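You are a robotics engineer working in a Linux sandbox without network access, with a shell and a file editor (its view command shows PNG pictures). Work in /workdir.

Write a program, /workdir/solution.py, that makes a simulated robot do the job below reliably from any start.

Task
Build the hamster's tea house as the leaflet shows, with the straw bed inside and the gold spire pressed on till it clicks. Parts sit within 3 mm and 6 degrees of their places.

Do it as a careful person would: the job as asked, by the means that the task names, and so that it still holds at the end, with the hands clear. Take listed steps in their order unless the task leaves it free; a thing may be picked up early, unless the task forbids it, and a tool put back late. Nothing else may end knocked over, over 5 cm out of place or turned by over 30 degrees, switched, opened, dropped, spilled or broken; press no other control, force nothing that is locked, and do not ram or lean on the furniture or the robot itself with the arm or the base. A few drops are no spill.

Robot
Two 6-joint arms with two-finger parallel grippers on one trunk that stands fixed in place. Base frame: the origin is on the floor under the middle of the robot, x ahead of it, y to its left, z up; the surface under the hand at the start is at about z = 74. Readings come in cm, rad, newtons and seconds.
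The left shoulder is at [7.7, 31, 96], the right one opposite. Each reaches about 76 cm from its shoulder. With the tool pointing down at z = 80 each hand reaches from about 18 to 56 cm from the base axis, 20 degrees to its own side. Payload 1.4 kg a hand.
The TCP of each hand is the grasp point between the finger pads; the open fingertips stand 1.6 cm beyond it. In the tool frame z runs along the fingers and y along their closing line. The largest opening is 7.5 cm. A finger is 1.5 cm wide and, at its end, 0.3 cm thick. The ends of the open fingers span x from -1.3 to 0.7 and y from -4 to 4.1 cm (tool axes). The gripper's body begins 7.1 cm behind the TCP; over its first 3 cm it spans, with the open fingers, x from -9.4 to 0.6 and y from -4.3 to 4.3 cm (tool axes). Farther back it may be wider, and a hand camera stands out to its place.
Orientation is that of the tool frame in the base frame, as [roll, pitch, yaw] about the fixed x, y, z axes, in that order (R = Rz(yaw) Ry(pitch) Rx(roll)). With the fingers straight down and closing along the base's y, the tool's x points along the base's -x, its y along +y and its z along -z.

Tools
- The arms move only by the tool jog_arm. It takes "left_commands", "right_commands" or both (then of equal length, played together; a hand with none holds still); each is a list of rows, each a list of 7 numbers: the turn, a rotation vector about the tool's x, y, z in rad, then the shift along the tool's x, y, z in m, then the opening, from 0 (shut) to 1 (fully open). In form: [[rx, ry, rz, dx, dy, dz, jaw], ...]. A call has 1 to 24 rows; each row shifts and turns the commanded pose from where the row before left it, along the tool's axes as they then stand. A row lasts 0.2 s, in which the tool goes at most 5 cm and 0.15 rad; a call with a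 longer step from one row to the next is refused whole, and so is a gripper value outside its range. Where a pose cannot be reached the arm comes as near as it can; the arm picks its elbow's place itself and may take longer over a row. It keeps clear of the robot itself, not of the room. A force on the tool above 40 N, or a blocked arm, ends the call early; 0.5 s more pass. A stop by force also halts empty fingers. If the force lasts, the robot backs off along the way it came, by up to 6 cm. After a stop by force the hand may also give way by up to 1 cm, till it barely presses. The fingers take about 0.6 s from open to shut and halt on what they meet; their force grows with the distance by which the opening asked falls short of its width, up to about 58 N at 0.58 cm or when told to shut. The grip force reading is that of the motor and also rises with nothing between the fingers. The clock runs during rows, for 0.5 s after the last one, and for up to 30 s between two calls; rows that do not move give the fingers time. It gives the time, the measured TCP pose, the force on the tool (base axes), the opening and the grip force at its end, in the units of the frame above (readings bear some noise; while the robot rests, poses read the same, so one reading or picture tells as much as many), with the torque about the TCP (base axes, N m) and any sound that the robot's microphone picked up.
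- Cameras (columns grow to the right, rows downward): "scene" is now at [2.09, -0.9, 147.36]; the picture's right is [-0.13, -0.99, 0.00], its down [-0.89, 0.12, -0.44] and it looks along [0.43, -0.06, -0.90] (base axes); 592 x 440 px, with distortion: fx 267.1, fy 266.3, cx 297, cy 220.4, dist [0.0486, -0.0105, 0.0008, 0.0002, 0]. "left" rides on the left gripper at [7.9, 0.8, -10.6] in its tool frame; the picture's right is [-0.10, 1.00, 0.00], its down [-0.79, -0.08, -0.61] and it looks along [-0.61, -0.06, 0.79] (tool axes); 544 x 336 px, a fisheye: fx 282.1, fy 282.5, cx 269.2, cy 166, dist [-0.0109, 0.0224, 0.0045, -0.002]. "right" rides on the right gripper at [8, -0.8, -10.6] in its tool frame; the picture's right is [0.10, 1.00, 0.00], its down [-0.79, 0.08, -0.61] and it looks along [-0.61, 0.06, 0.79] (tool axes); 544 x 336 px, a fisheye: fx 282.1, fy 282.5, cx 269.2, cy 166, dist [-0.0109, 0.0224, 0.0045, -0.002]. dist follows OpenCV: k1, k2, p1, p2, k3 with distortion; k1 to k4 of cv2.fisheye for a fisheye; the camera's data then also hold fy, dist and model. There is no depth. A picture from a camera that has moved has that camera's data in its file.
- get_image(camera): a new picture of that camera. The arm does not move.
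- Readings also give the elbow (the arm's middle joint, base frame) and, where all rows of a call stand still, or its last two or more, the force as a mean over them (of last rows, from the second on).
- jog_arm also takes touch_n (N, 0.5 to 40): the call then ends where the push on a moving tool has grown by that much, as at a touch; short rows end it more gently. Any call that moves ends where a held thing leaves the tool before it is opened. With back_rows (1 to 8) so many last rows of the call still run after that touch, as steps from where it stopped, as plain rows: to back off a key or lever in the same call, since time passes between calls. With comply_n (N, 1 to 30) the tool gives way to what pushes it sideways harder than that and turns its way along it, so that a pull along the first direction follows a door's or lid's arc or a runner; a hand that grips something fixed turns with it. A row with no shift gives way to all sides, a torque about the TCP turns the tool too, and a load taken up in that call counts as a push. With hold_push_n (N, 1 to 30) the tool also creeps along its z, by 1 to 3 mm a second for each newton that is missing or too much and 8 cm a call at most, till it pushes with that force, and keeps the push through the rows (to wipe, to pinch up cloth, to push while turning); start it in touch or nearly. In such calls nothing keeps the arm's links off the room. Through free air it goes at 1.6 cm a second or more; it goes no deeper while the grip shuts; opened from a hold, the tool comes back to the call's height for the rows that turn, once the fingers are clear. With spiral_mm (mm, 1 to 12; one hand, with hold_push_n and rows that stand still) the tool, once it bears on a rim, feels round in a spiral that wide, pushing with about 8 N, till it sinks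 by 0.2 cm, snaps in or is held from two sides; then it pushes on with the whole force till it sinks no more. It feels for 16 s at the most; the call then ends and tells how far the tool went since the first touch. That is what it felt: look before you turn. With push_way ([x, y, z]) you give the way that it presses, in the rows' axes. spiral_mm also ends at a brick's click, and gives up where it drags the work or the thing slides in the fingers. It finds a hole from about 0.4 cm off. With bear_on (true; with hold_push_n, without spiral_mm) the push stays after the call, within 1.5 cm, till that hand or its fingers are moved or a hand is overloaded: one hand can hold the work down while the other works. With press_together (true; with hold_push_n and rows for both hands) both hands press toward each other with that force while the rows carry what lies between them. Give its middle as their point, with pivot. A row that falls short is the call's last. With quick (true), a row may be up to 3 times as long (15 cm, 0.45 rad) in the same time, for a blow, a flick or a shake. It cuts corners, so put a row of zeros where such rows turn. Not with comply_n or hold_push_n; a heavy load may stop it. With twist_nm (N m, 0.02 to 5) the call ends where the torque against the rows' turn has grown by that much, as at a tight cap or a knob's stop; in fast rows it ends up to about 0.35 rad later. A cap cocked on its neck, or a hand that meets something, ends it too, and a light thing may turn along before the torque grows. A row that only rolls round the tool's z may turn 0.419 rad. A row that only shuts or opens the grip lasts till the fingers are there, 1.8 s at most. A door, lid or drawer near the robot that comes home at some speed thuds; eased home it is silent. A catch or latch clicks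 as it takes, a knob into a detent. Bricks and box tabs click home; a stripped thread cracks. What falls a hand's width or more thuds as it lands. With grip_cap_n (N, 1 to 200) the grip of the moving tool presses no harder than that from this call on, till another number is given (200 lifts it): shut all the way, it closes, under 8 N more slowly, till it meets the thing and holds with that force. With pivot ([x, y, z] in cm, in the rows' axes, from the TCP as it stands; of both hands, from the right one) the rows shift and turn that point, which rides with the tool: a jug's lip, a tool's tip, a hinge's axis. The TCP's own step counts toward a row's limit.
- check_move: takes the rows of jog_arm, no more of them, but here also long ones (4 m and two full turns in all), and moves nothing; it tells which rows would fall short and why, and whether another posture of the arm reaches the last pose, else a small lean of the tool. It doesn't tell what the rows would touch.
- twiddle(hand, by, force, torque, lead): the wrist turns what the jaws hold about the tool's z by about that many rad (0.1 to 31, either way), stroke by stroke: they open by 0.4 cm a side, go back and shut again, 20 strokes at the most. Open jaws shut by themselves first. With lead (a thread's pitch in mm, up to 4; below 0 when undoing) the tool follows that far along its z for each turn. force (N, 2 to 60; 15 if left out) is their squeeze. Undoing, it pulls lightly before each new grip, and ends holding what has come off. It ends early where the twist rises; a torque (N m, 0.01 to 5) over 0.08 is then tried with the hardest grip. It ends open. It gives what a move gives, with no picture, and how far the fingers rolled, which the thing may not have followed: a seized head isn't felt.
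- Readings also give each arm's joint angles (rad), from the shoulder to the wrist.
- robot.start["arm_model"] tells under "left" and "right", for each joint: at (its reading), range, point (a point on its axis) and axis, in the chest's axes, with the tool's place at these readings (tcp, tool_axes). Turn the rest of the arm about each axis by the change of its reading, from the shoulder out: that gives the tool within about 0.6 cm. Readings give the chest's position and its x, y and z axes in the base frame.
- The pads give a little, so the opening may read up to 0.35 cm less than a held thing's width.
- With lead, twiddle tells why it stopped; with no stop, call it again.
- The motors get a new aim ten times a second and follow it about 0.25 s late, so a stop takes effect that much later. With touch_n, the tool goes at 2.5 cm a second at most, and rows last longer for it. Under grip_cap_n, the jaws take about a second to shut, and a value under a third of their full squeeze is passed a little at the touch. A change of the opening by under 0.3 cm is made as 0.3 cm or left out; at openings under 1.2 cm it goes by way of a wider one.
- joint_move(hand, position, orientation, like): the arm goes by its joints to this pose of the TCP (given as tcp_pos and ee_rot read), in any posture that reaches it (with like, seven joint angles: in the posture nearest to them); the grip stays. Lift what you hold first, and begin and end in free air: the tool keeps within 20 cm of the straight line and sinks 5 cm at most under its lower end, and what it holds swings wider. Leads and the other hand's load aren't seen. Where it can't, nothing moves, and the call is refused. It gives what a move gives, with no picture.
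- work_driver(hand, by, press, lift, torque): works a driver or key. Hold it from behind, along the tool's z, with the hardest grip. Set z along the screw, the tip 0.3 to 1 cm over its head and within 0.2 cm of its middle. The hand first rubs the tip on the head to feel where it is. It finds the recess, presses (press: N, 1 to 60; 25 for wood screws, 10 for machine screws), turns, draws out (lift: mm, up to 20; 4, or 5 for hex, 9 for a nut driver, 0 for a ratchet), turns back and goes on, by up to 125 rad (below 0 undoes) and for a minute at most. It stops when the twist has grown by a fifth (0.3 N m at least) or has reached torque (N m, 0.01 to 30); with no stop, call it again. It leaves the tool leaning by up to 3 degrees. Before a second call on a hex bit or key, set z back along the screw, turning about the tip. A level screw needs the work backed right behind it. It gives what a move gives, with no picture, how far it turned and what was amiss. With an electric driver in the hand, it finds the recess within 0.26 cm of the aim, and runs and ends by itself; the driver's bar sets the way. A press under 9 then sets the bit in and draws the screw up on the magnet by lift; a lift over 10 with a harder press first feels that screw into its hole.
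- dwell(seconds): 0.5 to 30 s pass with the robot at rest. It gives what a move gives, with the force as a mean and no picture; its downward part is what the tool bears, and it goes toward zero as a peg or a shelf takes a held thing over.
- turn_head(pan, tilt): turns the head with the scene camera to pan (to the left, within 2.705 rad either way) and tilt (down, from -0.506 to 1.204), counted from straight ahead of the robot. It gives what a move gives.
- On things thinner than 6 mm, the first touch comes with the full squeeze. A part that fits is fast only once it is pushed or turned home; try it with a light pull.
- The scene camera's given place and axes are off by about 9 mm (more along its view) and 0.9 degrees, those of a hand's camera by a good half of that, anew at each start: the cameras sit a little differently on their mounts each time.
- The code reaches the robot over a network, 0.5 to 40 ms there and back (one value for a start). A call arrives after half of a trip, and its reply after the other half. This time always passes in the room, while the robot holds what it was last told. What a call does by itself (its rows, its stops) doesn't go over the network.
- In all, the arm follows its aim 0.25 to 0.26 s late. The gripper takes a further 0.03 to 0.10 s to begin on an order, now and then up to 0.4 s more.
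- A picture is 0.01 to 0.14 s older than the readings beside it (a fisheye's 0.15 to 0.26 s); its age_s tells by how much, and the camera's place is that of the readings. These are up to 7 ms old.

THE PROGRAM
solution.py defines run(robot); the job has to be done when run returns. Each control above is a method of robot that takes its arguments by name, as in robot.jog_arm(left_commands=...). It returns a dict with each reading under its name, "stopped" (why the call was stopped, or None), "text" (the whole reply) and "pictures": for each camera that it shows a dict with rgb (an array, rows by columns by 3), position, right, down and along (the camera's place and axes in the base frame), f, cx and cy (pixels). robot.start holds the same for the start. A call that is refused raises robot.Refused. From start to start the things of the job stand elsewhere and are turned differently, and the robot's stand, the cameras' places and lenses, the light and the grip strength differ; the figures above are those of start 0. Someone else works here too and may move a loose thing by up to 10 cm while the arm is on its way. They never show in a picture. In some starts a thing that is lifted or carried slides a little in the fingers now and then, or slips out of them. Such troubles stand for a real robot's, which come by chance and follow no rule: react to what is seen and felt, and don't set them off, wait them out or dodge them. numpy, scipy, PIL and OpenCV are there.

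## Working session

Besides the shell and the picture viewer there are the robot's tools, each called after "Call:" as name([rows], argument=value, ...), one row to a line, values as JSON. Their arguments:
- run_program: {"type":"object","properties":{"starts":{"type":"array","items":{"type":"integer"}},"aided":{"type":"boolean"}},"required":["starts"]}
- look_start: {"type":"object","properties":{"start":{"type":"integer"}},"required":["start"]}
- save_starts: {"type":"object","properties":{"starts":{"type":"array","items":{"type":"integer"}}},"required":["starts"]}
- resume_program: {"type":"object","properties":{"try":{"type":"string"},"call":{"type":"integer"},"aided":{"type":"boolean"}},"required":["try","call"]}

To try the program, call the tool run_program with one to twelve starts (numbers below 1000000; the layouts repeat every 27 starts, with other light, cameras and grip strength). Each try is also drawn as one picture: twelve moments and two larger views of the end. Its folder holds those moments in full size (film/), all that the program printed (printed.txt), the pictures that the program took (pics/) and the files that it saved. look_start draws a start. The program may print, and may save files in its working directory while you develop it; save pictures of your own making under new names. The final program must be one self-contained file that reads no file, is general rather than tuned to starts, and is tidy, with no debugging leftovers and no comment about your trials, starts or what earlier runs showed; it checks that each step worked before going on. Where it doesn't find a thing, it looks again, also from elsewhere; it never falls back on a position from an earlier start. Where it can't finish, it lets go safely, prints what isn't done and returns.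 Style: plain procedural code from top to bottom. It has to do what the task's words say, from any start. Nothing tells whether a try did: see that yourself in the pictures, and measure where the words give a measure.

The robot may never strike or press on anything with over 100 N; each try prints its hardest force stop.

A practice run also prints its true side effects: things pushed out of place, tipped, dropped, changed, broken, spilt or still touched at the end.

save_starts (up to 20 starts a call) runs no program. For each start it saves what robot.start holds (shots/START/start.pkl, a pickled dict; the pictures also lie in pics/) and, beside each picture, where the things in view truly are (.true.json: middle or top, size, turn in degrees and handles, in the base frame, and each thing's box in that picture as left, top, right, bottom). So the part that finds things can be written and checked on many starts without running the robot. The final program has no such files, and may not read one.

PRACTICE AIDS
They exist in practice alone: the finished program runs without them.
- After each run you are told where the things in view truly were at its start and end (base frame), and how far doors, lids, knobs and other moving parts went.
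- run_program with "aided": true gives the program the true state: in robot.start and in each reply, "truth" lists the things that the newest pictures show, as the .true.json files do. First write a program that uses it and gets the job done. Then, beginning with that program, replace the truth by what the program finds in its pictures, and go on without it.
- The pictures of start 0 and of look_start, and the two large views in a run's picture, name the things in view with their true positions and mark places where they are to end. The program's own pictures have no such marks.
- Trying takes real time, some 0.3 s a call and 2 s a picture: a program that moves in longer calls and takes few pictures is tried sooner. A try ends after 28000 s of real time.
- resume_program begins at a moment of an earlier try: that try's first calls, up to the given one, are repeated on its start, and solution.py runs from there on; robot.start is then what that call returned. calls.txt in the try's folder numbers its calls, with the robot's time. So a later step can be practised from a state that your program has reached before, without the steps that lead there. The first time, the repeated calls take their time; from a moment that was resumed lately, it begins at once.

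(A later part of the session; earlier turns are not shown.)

```bash
cd /workdir && cp final_034.py solution.py && cp -r src src_036 && cat src/p1_geo.py src/p2_vis.py
```

```text
"""Builds the hamster's tea house.

Lengths are in cm. The board's frame has its origin on the mat under the middle of the house's floor, x away from
the robot and z up. Cameras and parts are located by fitting the edges of the kit's solids to the pictures.
"""
import cv2
import numpy as np
from scipy.ndimage import gaussian_filter1d
from scipy.spatial import ConvexHull
from scipy.spatial.distance import cdist
from scipy.spatial.transform import Rotation

X, Y, Z = np.eye(3)
DOWN = np.diag([-1.0, 1, -1])
S = {}  # the robot, its arms and what is known of the things on the table


# ---------------------------------------------------------------- turns and the arms' geometry

def rotm(turn):
    angle = np.linalg.norm(turn) + 1e-12
    x, y, z = np.asarray(turn) / angle
    cross = np.array([[0, -z, y], [z, 0, -x], [-y, x, 0]])
    return np.eye(3) + np.sin(angle) * cross + (1 - np.cos(angle)) * cross @ cross


def rotv(R):
    return Rotation.from_matrix(R).as_rotvec()


def rx(a):
    return np.array([[1, 0, 0], [0, np.cos(a), -np.sin(a)], [0, np.sin(a), np.cos(a)]])


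def ry(a):
    return np.array([[np.cos(a), 0, np.sin(a)], [0, 1, 0], [-np.sin(a), 0, np.cos(a)]])


def rz(a):
    return np.array([[np.cos(a), -np.sin(a), 0], [np.sin(a), np.cos(a), 0], [0, 0, 1]])


def unit(vector):
    return vector / (np.linalg.norm(vector) + 1e-12)


def degrees_between(a, b):
    return np.degrees(np.arccos(np.clip(unit(a) @ unit(b), -1, 1)))


def chain(outer, inner):
    """The pose (R, t) that is `inner` in the frame of `outer`."""
    return outer[0] @ inner[0], inner[1] @ outer[0].T + outer[1]


def undo(pose):
    return pose[0].T, -pose[0].T @ pose[1]


def lifted(pose, height):
    return pose[0], pose[1] + height * Z


UPPER, FORE, CRANK, WRIST, TIP = 26.4, np.hypot(24.5, 6), np.arctan2(6, 24.5), 7.4, np.array([4.4, 0, 16.63])
Q_LOW = np.array([-2.5, -1.5, 0.45, -1.53, -1.5, -2.05])
Q_HIGH = np.array([2.5, 2.05, 3.0, 1.53, 1.5, 2.05])


def links(q):
    """Shoulder, elbow, the two wrist joints and the TCP from the arm's foot, with the wrist's and the tool's axes."""
    pan = rz(q[0])
    shoulder = 2 * pan[:, 0]
    elbow = shoulder + UPPER * pan @ ry(q[1])[:, 2]
    pitch_joint = elbow + FORE * pan @ ry(q[1] + q[2] - CRANK)[:, 2]
    wrist = pan @ ry(q[1] + q[2] + q[3] - np.pi)
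    yaw_joint = pitch_joint - WRIST * wrist[:, 2]
    R = wrist @ rx(q[4]) @ rz(q[5]) @ DOWN
    return shoulder, elbow, pitch_joint, yaw_joint, yaw_joint + R @ TIP, wrist, R


def forward(q):
    *_, t, _, R = links(q)
    return R, t


def inverse(R, t):
    """Joint angles for a tool pose, or for many, and how much farther the arm could stretch."""
    x, y, z = (t - R @ TIP).T
    pan, turn = np.arctan2(y, x), (R @ DOWN).T
    ahead, aside = np.cos(pan) * turn[:, 0] + np.sin(pan) * turn[:, 1], np.cos(pan) * turn[:, 1] - np.sin(pan) * turn[:, 0]
    pitch = np.arctan2(ahead[2], turn[2, 2])
    out, up = np.hypot(x, y) - 2 + WRIST * np.sin(pitch), z + WRIST * np.cos(pitch)
    span = np.hypot(out, up)
    elbow = np.arccos(np.clip((span ** 2 - UPPER ** 2 - FORE ** 2) / (2 * UPPER * FORE), -1, 1))
    lean = np.arctan2(out, up) - np.arctan2(FORE * np.sin(elbow), UPPER + FORE * np.cos(elbow))
    q = [pan, lean, elbow + CRANK, pitch + np.pi - lean - elbow - CRANK,
         -np.arcsin(np.clip(aside[2], -1, 1)), np.arctan2(aside[0], aside[1])]
    return np.array(q).T, UPPER + FORE - span


# ---------------------------------------------------------------- solids and rays

ANY, GREEN, WOOD, RED, DARK, GREY, GOLD, STRAW, BROWN, MOSS, WHITE, HAND = range(12)


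def box(x0, x1, y0, y1, z0, z1):
    return np.array([[x, y, z] for x in (x0, x1) for y in (y0, y1) for z in (z0, z1)], float)


def stack(*levels, at=(0, 0)):
    """Corners of a solid with rectangular sections (half x, half y, z)."""
    return np.array([[at[0] + i * a, at[1] + j * b, z] for a, b, z in levels for i in (-1, 1) for j in (-1, 1)], float)


def lathe(*levels, at=(0, 0), n=16):
    """Corners of a solid with round sections (radius, z)."""
    turn = (np.arange(n) + 0.5) * 2 * np.pi / n
    return np.array([[at[0] + r * np.cos(a), at[1] + r * np.sin(a), z] for r, z in levels for a in turn])


def shape(pieces):
    """Planes and edges of convex pieces (corners, colour); a colour may be given per axis."""
    planes, colours, edges, sides, first = [], [], [], [], 0
    for corners, colour in pieces:
        hull = ConvexHull(corners)
        eq = hull.equations
        face = np.argmax(np.abs(eq[:, None] - eq[None]).max(2) < 1e-4, axis=1)
        own = eq[np.unique(face)]
        planes.append(own)
        colours.append(np.broadcast_to(colour, 3)[np.abs(own[:, :3]).argmax(1)])
        for i, near in enumerate(hull.neighbors):
            for k, j in enumerate(near):
                if face[i] < face[j]:
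                    edges.append(np.delete(hull.simplices[i], k) + first)
                    sides.append([eq[i, :3], eq[j, :3]])
        first += len(corners)
    return dict(points=np.vstack([corners for corners, _ in pieces]), edges=np.array(edges), sides=np.array(sides),
                planes=planes, colours=colours, faces=np.vstack(planes), first=np.cumsum([0] + [len(p) for p in planes[:-1]]),
                lo=np.array([c.min(0) for c, _ in pieces]), hi=np.array([c.max(0) for c, _ in pieces]))


def outside(model, points):
    """How far at least each point lies outside a model."""
    beyond = points @ model['faces'][:, :3].T + model['faces'][:, 3]
    return np.maximum.reduceat(beyond, model['first'], axis=1).min(1)


def skin(model, spacing):
    """Points spread over a model's edges and faces."""
    points = [np.linspace(a, b, int(np.linalg.norm(b - a) / spacing) + 2) for a, b in model['points'][model['edges']]]
    for lo, hi, planes in zip(model['lo'], model['hi'], model['planes']):
        grid = np.meshgrid(*[np.linspace(a, b, int((b - a) / spacing) + 2) for a, b in zip(lo, hi)])
        grid = np.stack(grid, -1).reshape(-1, 3)
        depth = (grid @ planes[:, :3].T + planes[:, 3]).max(1)
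        points.append(grid[(depth < 1e-6) & (depth > -0.7 * spacing)])
    points = np.vstack(points)
    return points[np.unique(np.round(points / (0.6 * spacing)), axis=0, return_index=True)[1]]


def node(R=None, t=(0, 0, 0), model=None, parent=None):
    """A thing or a camera with its pose, in the board's frame or in its parent's."""
    return dict(R=np.eye(3) if R is None else np.array(R), t=np.array(t, float), model=model, parent=parent)


def world(thing):
    own = thing['R'], thing['t']
    return own if thing['parent'] is None else chain(world(thing['parent']), own)


def attach(thing, parent):
    """Makes a thing ride on another, or on none, without moving it."""
    thing['R'], thing['t'] = world(thing) if parent is None else chain(undo(world(parent)), world(thing))
    thing['parent'] = parent


def slab(eye, rays, lo, hi):
    """Which rays pass through which boxes."""
    with np.errstate(divide='ignore', invalid='ignore'):
        a, b = (lo - eye)[None] / rays[:, None], (hi - eye)[None] / rays[:, None]
    return np.maximum(np.minimum(a, b).max(2), 0) <= np.maximum(a, b).min(2)


def cast(things, eye, rays):
    """Distance, colour, normal and thing's number of what each ray meets first."""
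    far, colour = np.full(len(rays), 1e3), np.zeros(len(rays), int)
    normal, which = np.zeros((len(rays), 3)), np.full(len(rays), -1)
    for number, thing in enumerate(things):
        R, t = world(thing)
        m, e, d = thing['model'], (eye - t) @ R, rays @ R
        near = np.flatnonzero(slab(e, d, m['lo'].min(0)[None], m['hi'].max(0)[None])[:, 0])
        through = slab(e, d[near], m['lo'], m['hi'])
        for k in np.flatnonzero(through.any(0)):
            i, planes = near[through[:, k]], m['planes'][k]
            slope = d[i] @ planes[:, :3].T + 1e-12
            reach = -(planes[:, :3] @ e + planes[:, 3]) / slope
            enter = np.where(slope < 0, reach, -1e9)
            face, dist = enter.argmax(1), enter.max(1)
            hit = (dist > 0) & (dist <= np.where(slope > 0, reach, 1e9).min(1)) & (dist < far[i])
            i, face = i[hit], face[hit]
            far[i], colour[i], which[i] = dist[hit], m['colours'][k][face], number
            normal[i] = planes[face, :3] @ R.T
    return far, colour, normal, which


# ---------------------------------------------------------------- cameras and colours

def bend(lens, angle):
    """Picture radius, in focal lengths, of a ray at this angle from the camera's axis."""
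    k = lens['dist']
    if lens['model'] == 'fisheye':
        return angle * (1 + k[0] * angle ** 2 + k[1] * angle ** 4 + k[2] * angle ** 6 + k[3] * angle ** 8)
    r = np.tan(np.minimum(angle, 1.1))
    return r * (1 + k[0] * r ** 2 + k[1] * r ** 4)


def project(view, points):
    R, t = world(view)
    local, lens = (points - t) @ R, view['lens']
    r = np.hypot(local[..., 0], local[..., 1]) + 1e-9
    scale = bend(lens, np.minimum(np.arctan2(r, local[..., 2]), 1.5)) / r
    return local[..., :2] * scale[..., None] * [lens['f'], lens['fy']] + [lens['cx'], lens['cy']]


def rays_of(view, pixels):
    lens = view['lens']
    flat = (np.asarray(pixels, float) - [lens['cx'], lens['cy']]) / [lens['f'], lens['fy']]
    r = np.hypot(flat[..., 0], flat[..., 1]) + 1e-9
    table = np.linspace(0, 1.5 if lens['model'] == 'fisheye' else 1.1, 600)
    angle = np.interp(r, bend(lens, table), table)
    local = np.concatenate([flat * (np.sin(angle) / r)[..., None], np.cos(angle)[..., None]], -1)
    return local @ world(view)[0].T


def inside(view, pixels, margin=3):
    rows, columns = view['rgb'].shape[:2]
    return ((pixels >= margin) & (pixels <= [columns - 1 - margin, rows - 1 - margin])).all(-1)


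def lookup(image, pixels):
    pixels = pixels.astype(np.float32)
    return cv2.remap(image, pixels[..., 0], pixels[..., 1], cv2.INTER_LINEAR, borderMode=cv2.BORDER_REPLICATE)


def ramp(value, zero, one):
    return np.clip((value - zero) / (one - zero), 0, 1)


def colour_maps(rgb):
    """How well each pixel fits each of the kit's colours, from 0 to 1."""
    r, g, b = np.moveaxis(cv2.GaussianBlur(rgb, (0, 0), 0.7), 2, 0)
    warm, blue, light = np.log((r + 8) / (g + 8)), np.log((b + 8) / (g + 8)), np.maximum(r, g)
    maps = np.zeros((HAND + 1,) + r.shape, np.float32)
    maps[GREEN] = ramp(warm, -0.07, -0.18) * ramp(blue, -0.62, -0.45)
    maps[WOOD] = ramp(warm, -0.06, 0.03) * ramp(warm, 0.62, 0.42) * ramp(blue, -0.12, -0.25) * ramp(light, 35, 75)
    maps[RED] = ramp(warm, 0.5, 0.9)
    maps[DARK] = ramp(light, 100, 45) * (1 - maps[GREEN])
    maps[GREY] = ramp(np.abs(warm - 0.04), 0.25, 0.13) * ramp(np.abs(blue), 0.35, 0.2) * ramp(light, 190, 150)
    maps[GOLD] = ramp(-blue - warm, 0.4, 0.68) * np.maximum(ramp(warm, 0.1, 0.2), ramp(blue, -0.7, -1.05)) * ramp(warm, 0.8, 0.6)
    maps[STRAW] = ramp(blue, -0.45, -0.65) * ramp(warm + 0.35 * blue, -0.04, -0.12) * ramp(warm, -0.25, -0.12)
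    maps[BROWN] = ramp(warm, 0.3, 0.5) * ramp(warm, 1.2, 0.9)
    maps[MOSS] = ramp(warm, -0.15, -0.35) * ramp(blue, -0.35, -0.55)
    maps[WHITE] = ramp(blue, -0.22, -0.12) * ramp(light, 100, 140)
    maps[HAND] = ramp(light, 105, 70) * ramp(warm, -0.25, -0.1) * ramp(warm, 0.7, 0.5)
    return maps


# ---------------------------------------------------------------- fitting edges

def outline(view, things, wanted, spacing=4.0):
    """Points on the visible edges of the wanted things, with their normals in the picture and the colours beside them."""
    eye, parts = world(view)[1], []
    for number, thing in enumerate(things):
        if not any(thing is w for w in wanted):
            continue
        R, t = world(thing)
        m = thing['model']
        a, b = (m['points'][m['edges'][:, k]] @ R.T + t for k in (0, 1))
        facing = np.einsum('ekc,ec->ek', m['sides'] @ R.T, eye - a) > 0
        sharp = (m['sides'][:, 0] * m['sides'][:, 1]).sum(1) < 0.88
        seen = np.flatnonzero(facing.any(1) & (sharp | ~facing.all(1)))
        curve = project(view, a[seen, None] + (b - a)[seen, None] * np.linspace(0, 1, 5)[:, None])
        length = np.linalg.norm(np.diff(curve, axis=1), axis=2).sum(1)
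        count = np.where(length > 1.5, np.clip(np.round(length / spacing), 1, 60), 0).astype(int)
        edge = np.repeat(seen, count)
        share = (np.arange(count.sum()) - np.repeat(np.cumsum(count) - count, count) + 0.5) / np.repeat(count, count)
        parts.append((a[edge] + (b - a)[edge] * share[:, None], (b - a)[edge], np.full(len(edge), number), edge, share))
    point, along, number, edge, share = (np.concatenate(column) for column in zip(*parts))
    pixel = project(view, point)
    tangent = project(view, point + along * 1e-3) - pixel
    tangent /= np.linalg.norm(tangent, axis=1)[:, None] + 1e-12
    lines = dict(point=point, number=number, edge=edge, share=share, pixel=pixel, normal=tangent[:, ::-1] * [1, -1])
    lines = {key: value[inside(view, pixel, 4)] for key, value in lines.items()}
    steps = np.array([-0.4, 0.4, -1.8, 1.8, -4.5, 4.5])
    probes = lines['pixel'][:, None] + lines['normal'][:, None] * steps[:, None]
    far, colour, normal, which = cast(things, eye, rays_of(view, probes.reshape(-1, 2)))
    far, colour, which = (v.reshape(-1, 6) for v in (far, colour, which))
    normal = normal.reshape(-1, 6, 3)
    depth = np.linalg.norm(lines['point'] - eye, axis=1)[:, None]
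    own = (which[:, :2] == lines['number'][:, None]) & (np.abs(far[:, :2] - depth) < 0.25 + 0.01 * depth)
    differ = ((colour[:, 0] != colour[:, 1]) | ((normal[:, 0] * normal[:, 1]).sum(1) < 0.88)
              | (np.abs(far[:, 0] - far[:, 1]) > 0.5))
    held = np.array([thing['parent'] is not None for thing in things])[lines['number']]
    colour[:, :2] = np.where(held[:, None] & (colour[:, :2] == BROWN), colour[:, 2:4], colour[:, :2])  # a wall's thin rim
    keep = own.any(1) & (far[:, :2] > depth - 0.6).all(1) & differ & (colour[:, :2] == colour[:, 2:4]).all(1)
    keep &= (colour != HAND).all(1) | (own & (colour[:, :2] == HAND)).any(1)
    lines['colour'] = colour[:, :2]
    lines['faint'] = held & (np.sort(colour[:, :2]) == (ANY, WOOD)).all(1)  # wood that may be seen against the table's
    return {key: value[keep] for key, value in lines.items()}


def edge_scores(view, lines, reach):
    """For each line, how much each half-pixel step along it looks like its edge, and the edge's finer place there."""
    steps = np.arange(-2 * reach - 4, 2 * reach + 5) / 2
    normal = lines['normal'][:, None]
    pixels = lines['pixel'][:, None] + normal * steps[:, None]
    profile = sum(lookup(view['rgb'], pixels + normal[..., ::-1] * [k, -k]) for k in (-1, 0, 1)) / 3
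    profile = gaussian_filter1d(profile, 1.0, axis=1)
    slope = np.linalg.norm(profile[:, 2:] - profile[:, :-2], axis=2)
    before, here, after = slope[:, 2:-4], slope[:, 3:-3], slope[:, 4:-2]
    finer = steps[4:-4] + 0.25 * np.clip((before - after) / np.minimum(before - 2 * here + after, -1e-6), -1, 1)
    strength = ramp(here / (profile[:, 4:-4].max(2) + 25), 0.03, 0.16) * (here >= before) * (here > after)
    change = np.zeros_like(here)
    for colour in range(1, HAND + 1):
        for side, sign in ((0, 1), (1, -1)):
            i = np.flatnonzero(lines['colour'][:, side] == colour)
            if len(i):
                fits = lookup(view['maps'][colour], pixels[i])
                change[i] += sign * (fits[:, :-8] - fits[:, 8:])
    change[(lines['colour'] != ANY).all(1)] *= 0.65
    change[lines['colour'][:, 0] == lines['colour'][:, 1]] = 0.15
    return strength * np.clip(change, 0.5 * lines['faint'][:, None], 1) * inside(view, pixels[:, 4:-4], 2), finer


def leeway(shift, turn):
    """The spread of a pose that may be off by so many cm and degrees along each axis."""
    return np.diag(np.r_[np.broadcast_to(shift, 3), np.radians(np.broadcast_to(turn, 3))])


def loosen(thing, spread, pivot):
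    """Lets a fit move a thing within a spread round a pivot, both given in its parent's frame."""
    thing['prior'], thing['step'] = (thing['R'], thing['t'], np.array(pivot, float), spread), np.zeros(6)
    thing['cover'] = spread @ spread.T
    return thing


def set_step(thing, step):
    R, t, pivot, spread = thing['prior']
    move = spread @ step
    turn = rotm(move[3:])
    thing['step'], thing['R'], thing['t'] = step, turn @ R, pivot + turn @ (t - pivot) + move[:3]


def carries(carrier, thing):
    return thing is not None and (thing is carrier or carries(carrier, thing['parent']))


def line_slopes(view, things, lines, free):
    """How far each line's edge moves in the picture for a step of each free thing."""
    pull = np.stack([((project(view, lines['point'] + 1e-3 * axis) - lines['pixel']) * lines['normal']).sum(1)
                     for axis in np.eye(3)], 1) * 1e3
    blocks = []
    for mover in free:
        R, t = world(mover['parent'] or node())
        _, _, pivot, spread = mover['prior']
        sign = np.array([carries(mover, thing) for thing in things], float)[lines['number']] - carries(mover, view)
        lever = lines['point'] - t - R @ (pivot + spread[:3] @ mover['step'])
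        blocks.append(sign[:, None] * np.hstack([pull @ R, np.cross(lever, pull) @ R]) @ spread)
    return np.hstack(blocks)


def gather(jobs, free, reach, spacing):
    """Edge evidence of all jobs (view, things in it, things to use)."""
    found = []
    for job, (view, things, wanted) in enumerate(jobs):
        lines = outline(view, things, wanted, spacing)
        if len(lines['point']):
            lines['score'], lines['finer'] = edge_scores(view, lines, reach)
            lines['slopes'] = line_slopes(view, things, lines, free)
            lines['job'] = np.full(len(lines['point']), job)
            found.append(lines)
    return {key: np.concatenate([lines[key] for lines in found]) for key in found[0]} if found else None


def search(lines, start, reach):
    """The step that brings most lines onto edges, by narrowing random trials."""
    dice = np.random.default_rng(0)
    pick = dice.permutation(np.flatnonzero(lines['colour'][:, 0] != lines['colour'][:, 1]))[:500]
    if len(pick) < 6:
        return np.zeros_like(start)
    slopes, rows = lines['slopes'][pick], np.arange(len(pick))
    size = len(start)
    mean = np.zeros(size)
    cover = np.linalg.inv(np.eye(size) + slopes.T @ slopes / len(pick) / (0.45 * reach) ** 2)
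    for blur in np.geomspace(max(reach / 5, 1.5), 1.0, 6):
        smooth = np.pad(gaussian_filter1d(lines['score'][pick], 2 * blur, axis=1, mode='constant'), ((0, 0), (1, 1)))
        smooth = np.minimum(smooth * 5 * blur, 1)
        trials = mean + dice.standard_normal((900, size)) @ np.linalg.cholesky(cover + 1e-9 * np.eye(size)).T
        at = np.clip(np.round(2 * (trials @ slopes.T + reach)) + 1, 0, smooth.shape[1] - 1).astype(int)
        merit = smooth[rows, at].mean(1) - 0.004 * ((trials + start) ** 2).sum(1)
        best = trials[np.argsort(-merit)[:45]]
        mean, cover = best.mean(0), 1.2 * np.cov(best.T) + 0.03 * cover
    return mean


def settle(lines, start, step, widths):
    """Weighted least squares onto the nearest good edge of each line."""
    slopes, rows = lines['slopes'], np.arange(len(lines['slopes']))
    for width in widths:
        miss = lines['finer'] - (slopes @ step)[:, None]
        weight = lines['score'] / (1 + (miss / width) ** 2) ** 2
        best = weight.argmax(1)
        weight = weight[rows, best] / max(width, 0.8) ** 2
        firm = slopes.T @ (slopes * weight[:, None]) + np.eye(len(start))
        step = np.linalg.solve(firm, slopes.T @ (weight * lines['finer'][rows, best]) - start)
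    lines['miss'] = lines['finer'][rows, best] - slopes @ step
    lines['weight'] = weight
    lines['met'] = (lines['score'][rows, best] > 0.2) & (np.abs(lines['miss']) < 1.2)
    lines['clear'] = lines['colour'][:, 0] != lines['colour'][:, 1]
    return step, firm


def fit(jobs, free, reach=12, spacing=4.0):
    """Moves the free things till the models' edges lie on the pictures'. Gives the lines of the last round."""
    lines = None
    for span in [r for r in (reach, reach // 2) if r > 5] + [4, 3]:
        lines = gather(jobs, free, span, spacing if span < 5 else 1.5 * spacing)
        if lines is None:
            break
        start = np.concatenate([thing['step'] for thing in free])
        step = search(lines, start, span) if span > 5 else np.zeros_like(start)
        step, firm = settle(lines, start, step, (2.5, 2, 1.5, 1.5) if span > 3 else (1.2, 1.0, 0.8, 0.8))
        cover = np.linalg.inv(firm)
        for k, thing in enumerate(free):
            set_step(thing, (start + step)[6 * k:6 * k + 6])
            thing['cover'] = thing['prior'][3] @ cover[6 * k:6 * k + 6, 6 * k:6 * k + 6] @ thing['prior'][3].T
    return lines
```

```bash
cd /workdir && cat src/p3_kit.py src/p4_arm.py
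```

```text
# ---------------------------------------------------------------- the kit

SIGNS = (-1, 1)
MAT, TABLE_TOP, MAT_HEIGHT = (15.0, 39.0), -1.7, 75.7
POST_HOLDERS = [(11.8, 18 + 5.8 * k, 1.0) for k in range(4)]
PAPER_HOLDER, DOOR_HOLDER = (5.2, 30, 0), (-0.8, 21.5, 0)
WINDOW_HOLDERS, RAIL_HOLDERS = [(-8.2, 22.5, 0), (-8.2, 33.5, 0)], [(-2.5, -32.5, 0), (-8, -32.5, 0)]
FRONT, MIDDLE, BACK, SIDE, VERANDA, DECK = -2.7, 1.5, 5.7, 5.4, -6.7, 1.2


def hole(half, z, at):
    return stack((half, half, z - 0.01), (half, half, z + 0.003), at=at), DARK


def board_model():
    """The mat with the floor's jig and the parts' holders."""
    pieces = [(box(-MAT[0], MAT[0], -MAT[1], MAT[1], TABLE_TOP, 0), GREEN)]
    slots = ([(at, 4.2, 0.24) for at in (PAPER_HOLDER, DOOR_HOLDER)] + [(at, 2.5, 0.24) for at in WINDOW_HOLDERS]
             + [(at, 2.3, 0.35) for at in RAIL_HOLDERS])
    for s in SIGNS:
        pieces += [(box(s * 7.76, s * 8.94, -2.4, 2.4, 0, 1), WOOD), (box(-2.4, 2.4, s * 7.66, s * 8.84, 0, 1), WOOD)]
        for (x, y, _), half, gap in slots:
            pieces.append((box(x + s * gap, x + s * (gap + 0.5), y - half, y + half, 0, 1.07), WOOD))
    for at in POST_HOLDERS:
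        pieces += [(stack((1.3, 1.3, 0), (1.3, 1.3, 0.96), at=at), WOOD), hole(0.5, 0.96, at)]
    return shape(pieces)


def floor_model():
    pieces = [(box(-7.7, 7.7, -7.6, 7.6, 0, DECK), (DARK, DARK, WOOD))]
    for s in SIGNS:
        pieces += [hole(0.51, DECK, (x, s * SIDE)) for x in (FRONT, BACK)]
        pieces += [hole(0.32, DECK, (VERANDA, s * y)) for y in (3.3, 6.7)]
        pieces += [(box(MIDDLE + s * 2.3, MIDDLE + s * 2.7, -3.3, 3.3, DECK, 1.5), WOOD),
                   (box(MIDDLE - 2.3, MIDDLE + 2.3, s * 2.9, s * 3.3, DECK, 1.5), WOOD)]
    return shape(pieces)


def post_model():
    """A post stands on its shoulder, at z = 0."""
    corner = np.vstack([box(0.23, 0.9, 0.23, 0.9, 0, 6.9), box(0.37, 0.9, 0.37, 0.9, 6.9, 7.2)[1::2]])
    return shape([(corner * [i, j, 1], RED) for i in SIGNS for j in SIGNS]
                 + [(stack((0.5, 0.5, 0), (0.5, 0.5, 6.9), (0.36, 0.36, 7.2)), (ANY, ANY, RED)),
                    (lathe((0.3, 7.2), (0.3, 8.05), (0.18, 8.2)), WOOD),
                    (stack((0.46, 0.46, 0), (0.46, 0.46, -0.8), (0.3, 0.3, -1)), WOOD)])


def wall_model(half):
    return shape([(box(-0.18, 0.18, -half, half, 0, 7.1), (WOOD, BROWN, BROWN))])


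def rail_model():
    return shape([(box(-0.3, 0.3, -2.3, 2.3, 2.83, 3.6), RED), (box(-0.18, 0.18, -1.4, 1.4, 1.7, 2.1), RED)]
                 + [(stack((0.3, 0.3, 0), (0.3, 0.3, 2.83), at=(0, 1.7 * s)), RED) for s in SIGNS])


def wide_roof_model():
    return shape([(stack((6.9, 8.1, 0), (6.9, 8.1, 0.4), (5.4, 6.6, 1.2)), GREY),
                  (stack((2, 2, 1.2), (2, 2, 2.6), (1.8, 1.8, 2.9)), WOOD)]
                 + [(lathe((0.36, 1.19), (0.36, 1.203), at=(4.2 * i, SIDE * j), n=8), DARK) for i in SIGNS for j in SIGNS])


def storey_model():
    walls = [(box(2.04, 2.5, -2.5, 2.5, 0, 3.6) @ rz(k * np.pi / 2), RED) for k in range(4)]
    panes = [(box(2.49, 2.51, s * 0.14, s * 1.57, 0.88, 2.72) @ rz(k * np.pi / 2), ANY) for k in range(4) for s in SIGNS]
    return shape(walls + panes)


def top_roof_model():
    return shape([(stack((1.8, 1.8, 0), (2, 2, 0.2), (2, 2, 0.8)), ANY),
                  (stack((4.2, 4.2, 0.8), (4.2, 4.2, 1.1), (1.08, 1.08, 2.8)), GREY),
                  (lathe((0.92, 2.8), (0.92, 4.2)), RED), (lathe((0.31, 4.2), (0.31, 4.95), (0.2, 5.1)), WOOD)])


def spire_model():
    return shape([(lathe((0.75, 0), (0.75, 1.15), (0.43, 2.16), (0.03, 3.2)), GOLD)])


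def bed_model():
    return shape([(box(-1.73, 1.73, -2.8, 2.8, 0.22, 1.2), STRAW), (stack((2, 2.6, 0), (2.2, 2.8, 0.22)), ANY)]
                 + [(box(1.73 * s, 2.22 * s, -2.8, 2.8, 0.22, 1.2), MOSS) for s in SIGNS])


def holds_of(grips):
    """All ways for the tool to point at the grips: its turns in the part's frame, with each grip's point, width and dislike."""
    holds = []
    for point, axis, width, dislike in grips:
        for closing in (axis, -axis):
            for angle in np.radians(np.arange(0, 360, 7.5)):
                along = rotm(closing * angle) @ (X if axis[2] else -Z)
                holds.append((np.array([np.cross(closing, along), closing, along]).T, point, width, dislike))
    return [np.array(column, float) for column in zip(*holds)]


def kind(name, model, colour, turns, bites, grips, rests, holders=(), entry=0.0, rocks=0.0, pins=0.0):
    """A sort of part, which looks alike in so many turns about its z and meets a seat first at its own height `entry`.
    A grip is a point, a closing axis, a width and a dislike; the fingertips reach beyond the point by one of the bites.
    A rest is a way to lie on the table, with its number of like turns. Holders are seats where it can wait.
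    Let go at a tilt of up to `rocks`, it settles upright. Beside its seat's mouth, `pins` may stand this high."""
    lo, hi = model['lo'].min(0), model['hi'].max(0)
    return dict(name=name, model=model, colour=colour, turns=turns, bites=bites, holds=holds_of(grips), rests=rests,
                holders=[(np.eye(3), np.array(at, float)) for at in holders], entry=entry * Z, rocks=rocks, pins=pins,
                skin=skin(model, 0.8), sole=skin(model, np.linalg.norm(hi - lo) / 28),
                middle=(lo + hi) / 2, radius=np.linalg.norm(hi - lo) / 2, span=hi[:2].max())


def wall_kind(half):
    grips = [((0, y, 6.2), X, 0.36, abs(y) / 5) for y in np.linspace(1.7 - half, half - 1.7, 5)]
    return kind('wall', wall_model(half), WOOD, 2, (1.2,), grips, [(LYING, 1)],
                [PAPER_HOLDER, DOOR_HOLDER] + WINDOW_HOLDERS, pins=1.0)


UPRIGHT, LYING = np.eye(3), ry(np.pi / 2)
POST_HOLES = [(BACK, -SIDE, DECK), (FRONT, -SIDE, DECK), (BACK, SIDE, DECK), (FRONT, SIDE, DECK)]
BED = kind('bed', bed_model(), STRAW, 2, (0.45, 0.3, 0.15),
           [((0, y, 1.0), X, 4.4, abs(y) / 2) for y in (0, -1.1, 1.1, -2, 2)]
           + [((x, 0, 1.0), Y, 5.6, abs(x) / 2) for x in (0, -0.8, 0.8, -1.5, 1.5)], [(UPRIGHT, 2)])
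POST = kind('post', post_model(), RED, 4, (1.5, 0.6), [((0, 0, 5.4), axis, 1.8, 0) for axis in (X, Y)], [(LYING, 1)],
            POST_HOLDERS + POST_HOLES, entry=-1.0)
LONG_WALL, SHORT_WALL = wall_kind(4.85), wall_kind(3.65)
RAIL = kind('railing', rail_model(), RED, 2, (1.0, 0.6), [((0, 0, 3.2), X, 0.6, 0), ((0, 0, 3.2), Y, 4.6, 2)], [(LYING, 1)],
            RAIL_HOLDERS)
WIDE_ROOF = kind('wide roof', wide_roof_model(), GREY, 2, (0.7, 0.5, 0.3), [((0, 0, 2.3), axis, 4.0, 0) for axis in (X, Y)],
                 [(UPRIGHT, 2)], entry=0.65)
STOREY = kind('storey', storey_model(), RED, 4, (1.2, 0.6), [((0, 0, 2.2), axis, 5.0, 0) for axis in (X, Y)],
              [(UPRIGHT, 4), (LYING, 1)], rocks=0.26)
TOP_ROOF = kind('pointed roof', top_roof_model(), GREY, 4, (0.6, 0.45, 0.3),
                [((0, 0, 3.7), rz(k * np.pi / 8)[0], 1.8, 0) for k in range(8)], [(UPRIGHT, 4)])
SPIRE = kind('spire', spire_model(), GOLD, 12, (0.55, 0.4, 0.25),
             [((0, 0, 0.9), rz(k * np.pi / 6)[1], 1.5, 0) for k in range(6)],
             [(UPRIGHT, 12), (ry(1.88), 1), (LYING, 1)], rocks=0.35)

TABLE = shape([(box(-19, 62, -70, 60, -5, TABLE_TOP), ANY)])
ROOM_WALL = shape([(box(-80, 80, -90, -67, -2, 90), ANY)])
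LEAFLET = shape([(np.array([[x + k, y, z] for y in (-21.2, 21.2) for x, z in ((0, 0), (15.1, 26)) for k in (0, 0.3)]), WHITE)])
HOUSE = shape([(box(FRONT - 1, BACK + 1, -SIDE - 1, SIDE + 1, 0, 18), ANY), (box(-7, MIDDLE + 6.9, -8.1, 8.1, 0, 9), ANY)])
# The trunk and the head's mast in the robot's frame, with the margin that the arms keep from them.
TRUNK = shape([(box(-30, 17.7, -43, 43, 50, 91.5), ANY), (box(-30, 6, -7, 7, 50, 150), ANY)])
CHEST = shape([(box(-30, 14.7, -41, 41, 50, 89.7), HAND)])


def leaflet_space(half):
    """The space that the leaning leaflet and its stand take up."""
    return shape([(np.array([[x, y, z] for y in (-half, half) for x, z in ((-0.6, 0), (14.5, 27), (25, 27), (25, 0))]), ANY)])


def finger_model(*levels, side):
    """A finger from sections (front x, back x, thickness, z) in the tool's frame, with the jaws shut."""
    sections = [[[x, 0, z], [back, 0, z], [x, side * thick, z], [back, side * thick / 2, z]] for x, back, thick, z in levels]
    return shape([(np.array(a + b), HAND) for a, b in zip(sections, sections[1:])])


FINGER_END = 1.55
FINGERS = [finger_model((0.58, -0.68, 0.27, FINGER_END), (0.74, -2.8, 0.63, -1.41), (1.05, -5.1, 1.82, -5.1), side=s)
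           for s in SIGNS]
KNUCKLES = [finger_model((1, -7, 1.9, -5.1), (1, -9.2, 2.3, -5.8), (1, -9.2, 2.3, -6.7), side=s) for s in SIGNS]
WEB = finger_model((-1, -2.1, 0.8, -0.1), (-2, -3.7, 1.4, -1.8), (-3, -5.4, 2, -3), (-4, -9.3, 2.6, -4.5), (-4, -9.3, 2.6, -5.5), side=1)
PALM = shape([(box(-9.3, 0.6, -4.3, 4.3, -8.7, -6.7), HAND), (lathe((3, -8.7), (3, -19), at=(-4.4, 0), n=8), HAND)])
FINGER_SKIN = np.vstack([skin(FINGERS[1], 0.5), skin(KNUCKLES[1], 1.2), skin(WEB, 0.9)])
PALM_SKIN = skin(PALM, 1.5)


# ---------------------------------------------------------------- where the hands truly are

FRICTION = np.array([10, 24, 19, 18, 16, 16]) * 1e-3  # how far a joint trails its command
# An arm's faults: joint offsets, the place of its foot, the tool's turn and shift, and the sag of four joints.
FAULTS = np.r_[[0.04] * 6, [1.5] * 3, [0.01] * 3, [0.3] * 3, [0.015] * 4]
DRIFT = np.r_[[0.003] * 6, [0.04] * 3, [0.002] * 3, [0.03] * 3, [0] * 4]


class Trouble(Exception):
    """A step has not worked."""


def read_pose(reply, name):
    return Rotation.from_euler('xyz', reply[name + '_ee_rot']).as_matrix(), np.array(reply[name + '_tcp_pos'], float)


def camera_pose(picture):
    axes = np.array([picture['right'], picture['down'], picture['along']]).T
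    return Rotation.from_matrix(axes).as_matrix(), np.array(picture['position'], float)


def new_arm(start, name, side):
    foot = np.array([6, 30 * side, 96.0])
    R, t = read_pose(start, name)
    q = inverse(R, t - foot)[0]
    tool = node()
    return dict(name=name, side=side, foot=foot, q=q, aim=(R, t - foot), push=np.zeros(6), jaw=1.0, held=None,
                width=0.0, lag=np.array([FRICTION, FRICTION]), stick=1.3 * np.array([FRICTION, FRICTION]),
                fault=np.zeros(19), doubt=np.diag(FAULTS ** 2), tool=tool, seen_at=q, barred=[],
                eye=node(*chain(undo((R, t)), camera_pose(start['pictures'][name])), parent=tool),
                fingers=[node(model=m, parent=tool) for m in FINGERS],
                body=[node(model=m, parent=tool) for m in KNUCKLES + [PALM]])


def other(arm):
    return S['arms'][arm is S['arms'][0]]


def free_arms():
    return [arm for arm in S['arms'] if arm['held'] is None]


def bending(q, fault):
    _, lean, elbow, wrist, swing, _ = q.T
    fore, pitch, none = np.sin(lean + elbow - CRANK), lean + elbow + wrist, 0 * lean
    levers = [none, np.sin(lean) + 0.7 * fore, fore, np.sin(pitch), np.sin(swing) * np.cos(pitch), none]
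    return fault[:6] + np.array(levers).T * [0, *fault[15:], 0]


def tool_pose(arm, q, fault=None):
    """The tool's pose in the board's frame at these joint readings."""
    fault = arm['fault'] if fault is None else fault
    R, t = forward(q + bending(q, fault))
    return R @ rotm(fault[9:12]), arm['foot'] + fault[6:9] + t + R @ fault[12:15]


def joints_for(arm, pose):
    """The joint readings that put the tool in a pose, and the room (about cm) that is left to the arm's limits."""
    fault = arm['fault']
    R = pose[0] @ rotm(-fault[9:12])
    bent, stretch = inverse(R, pose[1] - R @ fault[12:15] - arm['foot'] - fault[6:9])
    q = bent - bending(bent - bending(bent, fault), fault)
    return q, np.minimum(stretch, 20 * np.minimum(q - Q_LOW, Q_HIGH - q).min(-1))


def difference(goal, pose, point=np.zeros(3)):
    """The shift of a point of the tool, and the turn, that lead from a pose to the goal."""
    return np.r_[goal[1] - pose[1] + (goal[0] - pose[0]) @ point, rotv(goal[0] @ pose[0].T)]


def uncertainty(arm):
    """How the tool's pose depends on the faults, the faults' covariance after the last moves, and the pose's."""
    q, fault = arm['q'], arm['fault']
    pose = tool_pose(arm, q)
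    slopes = np.array([difference(tool_pose(arm, q, fault + 1e-4 * axis), pose) for axis in np.eye(19)]).T * 1e4
    doubt = arm['doubt'] + np.diag(DRIFT ** 2) * np.clip(np.abs(q - arm['seen_at']).max() * 5, 0.3, 1.5)
    return slopes, doubt, slopes @ doubt @ slopes.T


def learn(arm):
    """Takes the tool's pose, as just fitted to a picture, into the estimate of the arm's faults (a Kalman step)."""
    slopes, doubt, expected = uncertainty(arm)
    gain = doubt @ slopes.T @ np.linalg.inv(expected)
    for _ in range(3):
        arm['fault'] = arm['fault'] + gain @ difference(world(arm['tool']), tool_pose(arm, arm['q']))
    arm['doubt'] = doubt - gain @ slopes @ doubt + gain @ arm['tool']['cover'] @ gain.T
    arm['seen_at'] = arm['q']


def take_readings(reply):
    S['reply'] = reply
    for arm in S['arms']:
        R, t = read_pose(reply, arm['name'])
        arm['q'] = inverse(R, t - arm['foot'])[0]
        arm['tool']['R'], arm['tool']['t'] = tool_pose(arm, arm['q'])
        arm['gap'] = reply[arm['name'] + '_finger_gap']
        for piece, side in zip(arm['fingers'] + arm['body'], SIGNS * 2):
            piece['t'] = side * arm['gap'] / 2 * Y


# ---------------------------------------------------------------- moving the arms

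def holding(arm):
    return -0.45 < arm['gap'] - arm['width'] < 0.25 and arm['gap'] > 0.12


def anchor(arm):
    """Sets the commanded pose to where the arm is. After that it is known, as rows only ever add to it."""
    R, t = forward(arm['q'])
    try:
        take_readings(S['robot'].joint_move(hand=arm['name'], position=(t + arm['foot']).tolist(),
                                            orientation=Rotation.from_matrix(R).as_euler('xyz').tolist(),
                                            like=list(S['reply'][arm['name'] + '_joint angles'])))
    except S['robot'].Refused:
        return
    arm['aim'], arm['push'] = (R, t), np.zeros(6)


def command(arm, targets, **options):
    """Sends joint targets, a row or more for each. Tells whether they were all played."""
    rows = []
    R0, t0 = arm['aim']
    for q in targets:
        R, t = forward(np.clip(q, Q_LOW, Q_HIGH))
        count = int(max(np.linalg.norm(rotv(R0.T @ R)) / 0.145, np.linalg.norm(t - t0) / 4.8)) + 1
        for left in range(count, 0, -1):  # the robot takes rows to four decimals
            turn, shift = np.round(rotv(R0.T @ R) / left, 4), np.round((t - t0) @ R0 / left / 100, 4)
            rows.append([*turn.tolist(), *shift.tolist(), float(arm['jaw'])])
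            R0, t0 = R0 @ rotm(turn), t0 + R0 @ shift * 100
    for first in range(0, len(rows), 24):
        reply = S['robot'].jog_arm(**{arm['name'] + '_commands': rows[first:first + 24]}, **options)
        take_readings(reply)
        S['heard'] += str(reply.get('heard'))
        if reply['stopped'] or 'out of reach' in reply['text']:
            log('STOP', arm['name'], reply['stopped'], [l for l in reply['text'].split('\n') if 'reach' in l])  #D
            arm['aim'] = forward(arm['q'])
            anchor(arm)
            break
    else:
        arm['aim'] = R0, t0
    if arm['held'] is not None and not holding(arm):
        raise Trouble('the %s has slipped from the fingers' % arm['held']['kind']['name'])
    return arm['aim'][1] is t0


def lag_for(arm, step):
    return np.sign(step) * np.where(step > 0, arm['lag'][1], arm['lag'][0])


def follow(arm, path):
    """Runs through a path of joint readings, each joint led by as much as it trails."""
    targets, last, lead, run_up = [], arm['q'], np.zeros(6), np.zeros(6)
    for q in path:
        step = q - last
        run_up = np.where(step * run_up > 0, run_up + step, step)
        lead = np.where(np.abs(run_up) > 2e-3, lag_for(arm, step), 0)
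        targets.append(q + lead)
        last = q
    if not command(arm, targets + targets[-1:] * 2 + [path[-1]]):
        return False
    for j in np.flatnonzero(np.abs(run_up) > 0.03):
        way = int(run_up[j] > 0)
        trailed = (targets[-1][j] - arm['q'][j]) * np.sign(run_up[j])
        arm['lag'][way, j] += 0.4 * (np.clip(trailed, 0.3 * FRICTION[j], 1.7 * FRICTION[j]) - arm['lag'][way, j])
    arm['push'] = np.zeros(6)
    log(arm['name'], 'follow', len(path), 'dq', ((arm['q'] - path[-1]) * 1e3).round(), 't', arm['tool']['t'].round(2))  #D
    return True


def rest(arm, rows=2):
    """Takes the strain off the joints, so that they stand still."""
    arm['push'] = np.zeros(6)
    return command(arm, [arm['q']] * rows)


def set_jaws(arm, opening, **options):
    arm['jaw'] = min(opening / 7.5, 1.0)
    arm['push'] = np.zeros(6)
    command(arm, [arm['q']] * (5 if opening else 11), **options)


def joint_slopes(arm, point):
    """How a point of the tool shifts, and how the tool turns, with each joint."""
    pose = tool_pose(arm, arm['q'])
    return np.array([difference(tool_pose(arm, arm['q'] + 1e-4 * axis), pose, point) for axis in np.eye(6)]).T * 1e4


def joint_step(arm, goal, point, slack):
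    """The step of as few and as light joints as will bring a point of the tool within slack of the goal.
    Slack is sideways (cm), along the shoulder's arc (cm of height), in lean and in yaw (degrees)."""
    pose, slopes = tool_pose(arm, arm['q']), joint_slopes(arm, point)
    scale = np.diag([slack[0], slack[0], 0, *np.radians([slack[2], slack[2], slack[3]])])
    scale[:, 2] = slopes[:, 1] / slopes[2, 1] * slack[1]
    slopes, miss = np.linalg.solve(scale, slopes), np.linalg.solve(scale, difference(goal, pose, point))
    step = np.zeros(6)
    if np.abs(miss).max() > 1:
        for joints in ([1], [3, 4], [3, 4, 5], [1, 3, 4, 5], [0, 1, 3, 4, 5], [1, 2, 3, 4, 5], [0, 1, 2, 3, 4, 5]):
            step[:] = 0
            step[joints] = np.linalg.lstsq(slopes[:, joints], miss, rcond=None)[0]
            if np.abs(miss - slopes @ step).max() < 0.75:
                break
        effect = np.abs(slopes * step).max(0)
        step[effect < min(0.4, effect.max())] = 0
    log('    miss', miss.round(1), 'step', (step * 1e3).round(), 'push', (arm['push'] * 1e3).round())  #D
    return step


def nudge(arm, step, hardest):
    """Commands a small step. A joint that friction has held back gets pushed a little harder each time."""
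    way = np.sign(step)
    push = np.where(way == np.sign(arm['push']), np.abs(arm['push']) + 2e-3, 0.8 * np.abs(lag_for(arm, step)))
    arm['push'] = way * np.minimum(push, hardest * FRICTION)
    if not command(arm, [arm['q'] + step + arm['push']] * 2):
        raise Trouble('the arm was stopped')


def tap(arm, step):
    """Moves joints by a small step with a short pulse, which ends before a joint that breaks free can run on."""
    before, way = arm['q'], np.sign(step)
    step = np.abs(step) * 0.014 / max(np.abs(step).max(), 0.014)
    sides = (way > 0).astype(int), np.arange(6)
    arm['push'] = np.zeros(6)
    if not command(arm, [before + way * (arm['stick'][sides] + step / 0.5), before]):
        raise Trouble('the arm was stopped')
    short = np.clip(step - way * (arm['q'] - before), -0.006, 0.006) * np.abs(way)
    arm['stick'][sides] = np.clip(arm['stick'][sides] + 0.8 * short, 0.5 * FRICTION, 3 * FRICTION)


def trim(arm, goal, point, slack, tries=12):
    """Brings a point of the tool to rest within slack of the goal, in free air."""
    arm['stick'][1, 1] = min(arm['stick'][1, 1], 1.8 * FRICTION[1])  # too hard a tap downward would strike what is below
    for _ in range(tries):
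        step = joint_step(arm, goal, point, slack)
        if not step.any():
            return True
        if np.abs(step).max() < 0.03:
            tap(arm, step)
        elif not follow(arm, [arm['q'] + step * share for share in (0.4, 0.8, 1)]):
            raise Trouble('the arm was stopped')
    return False
```

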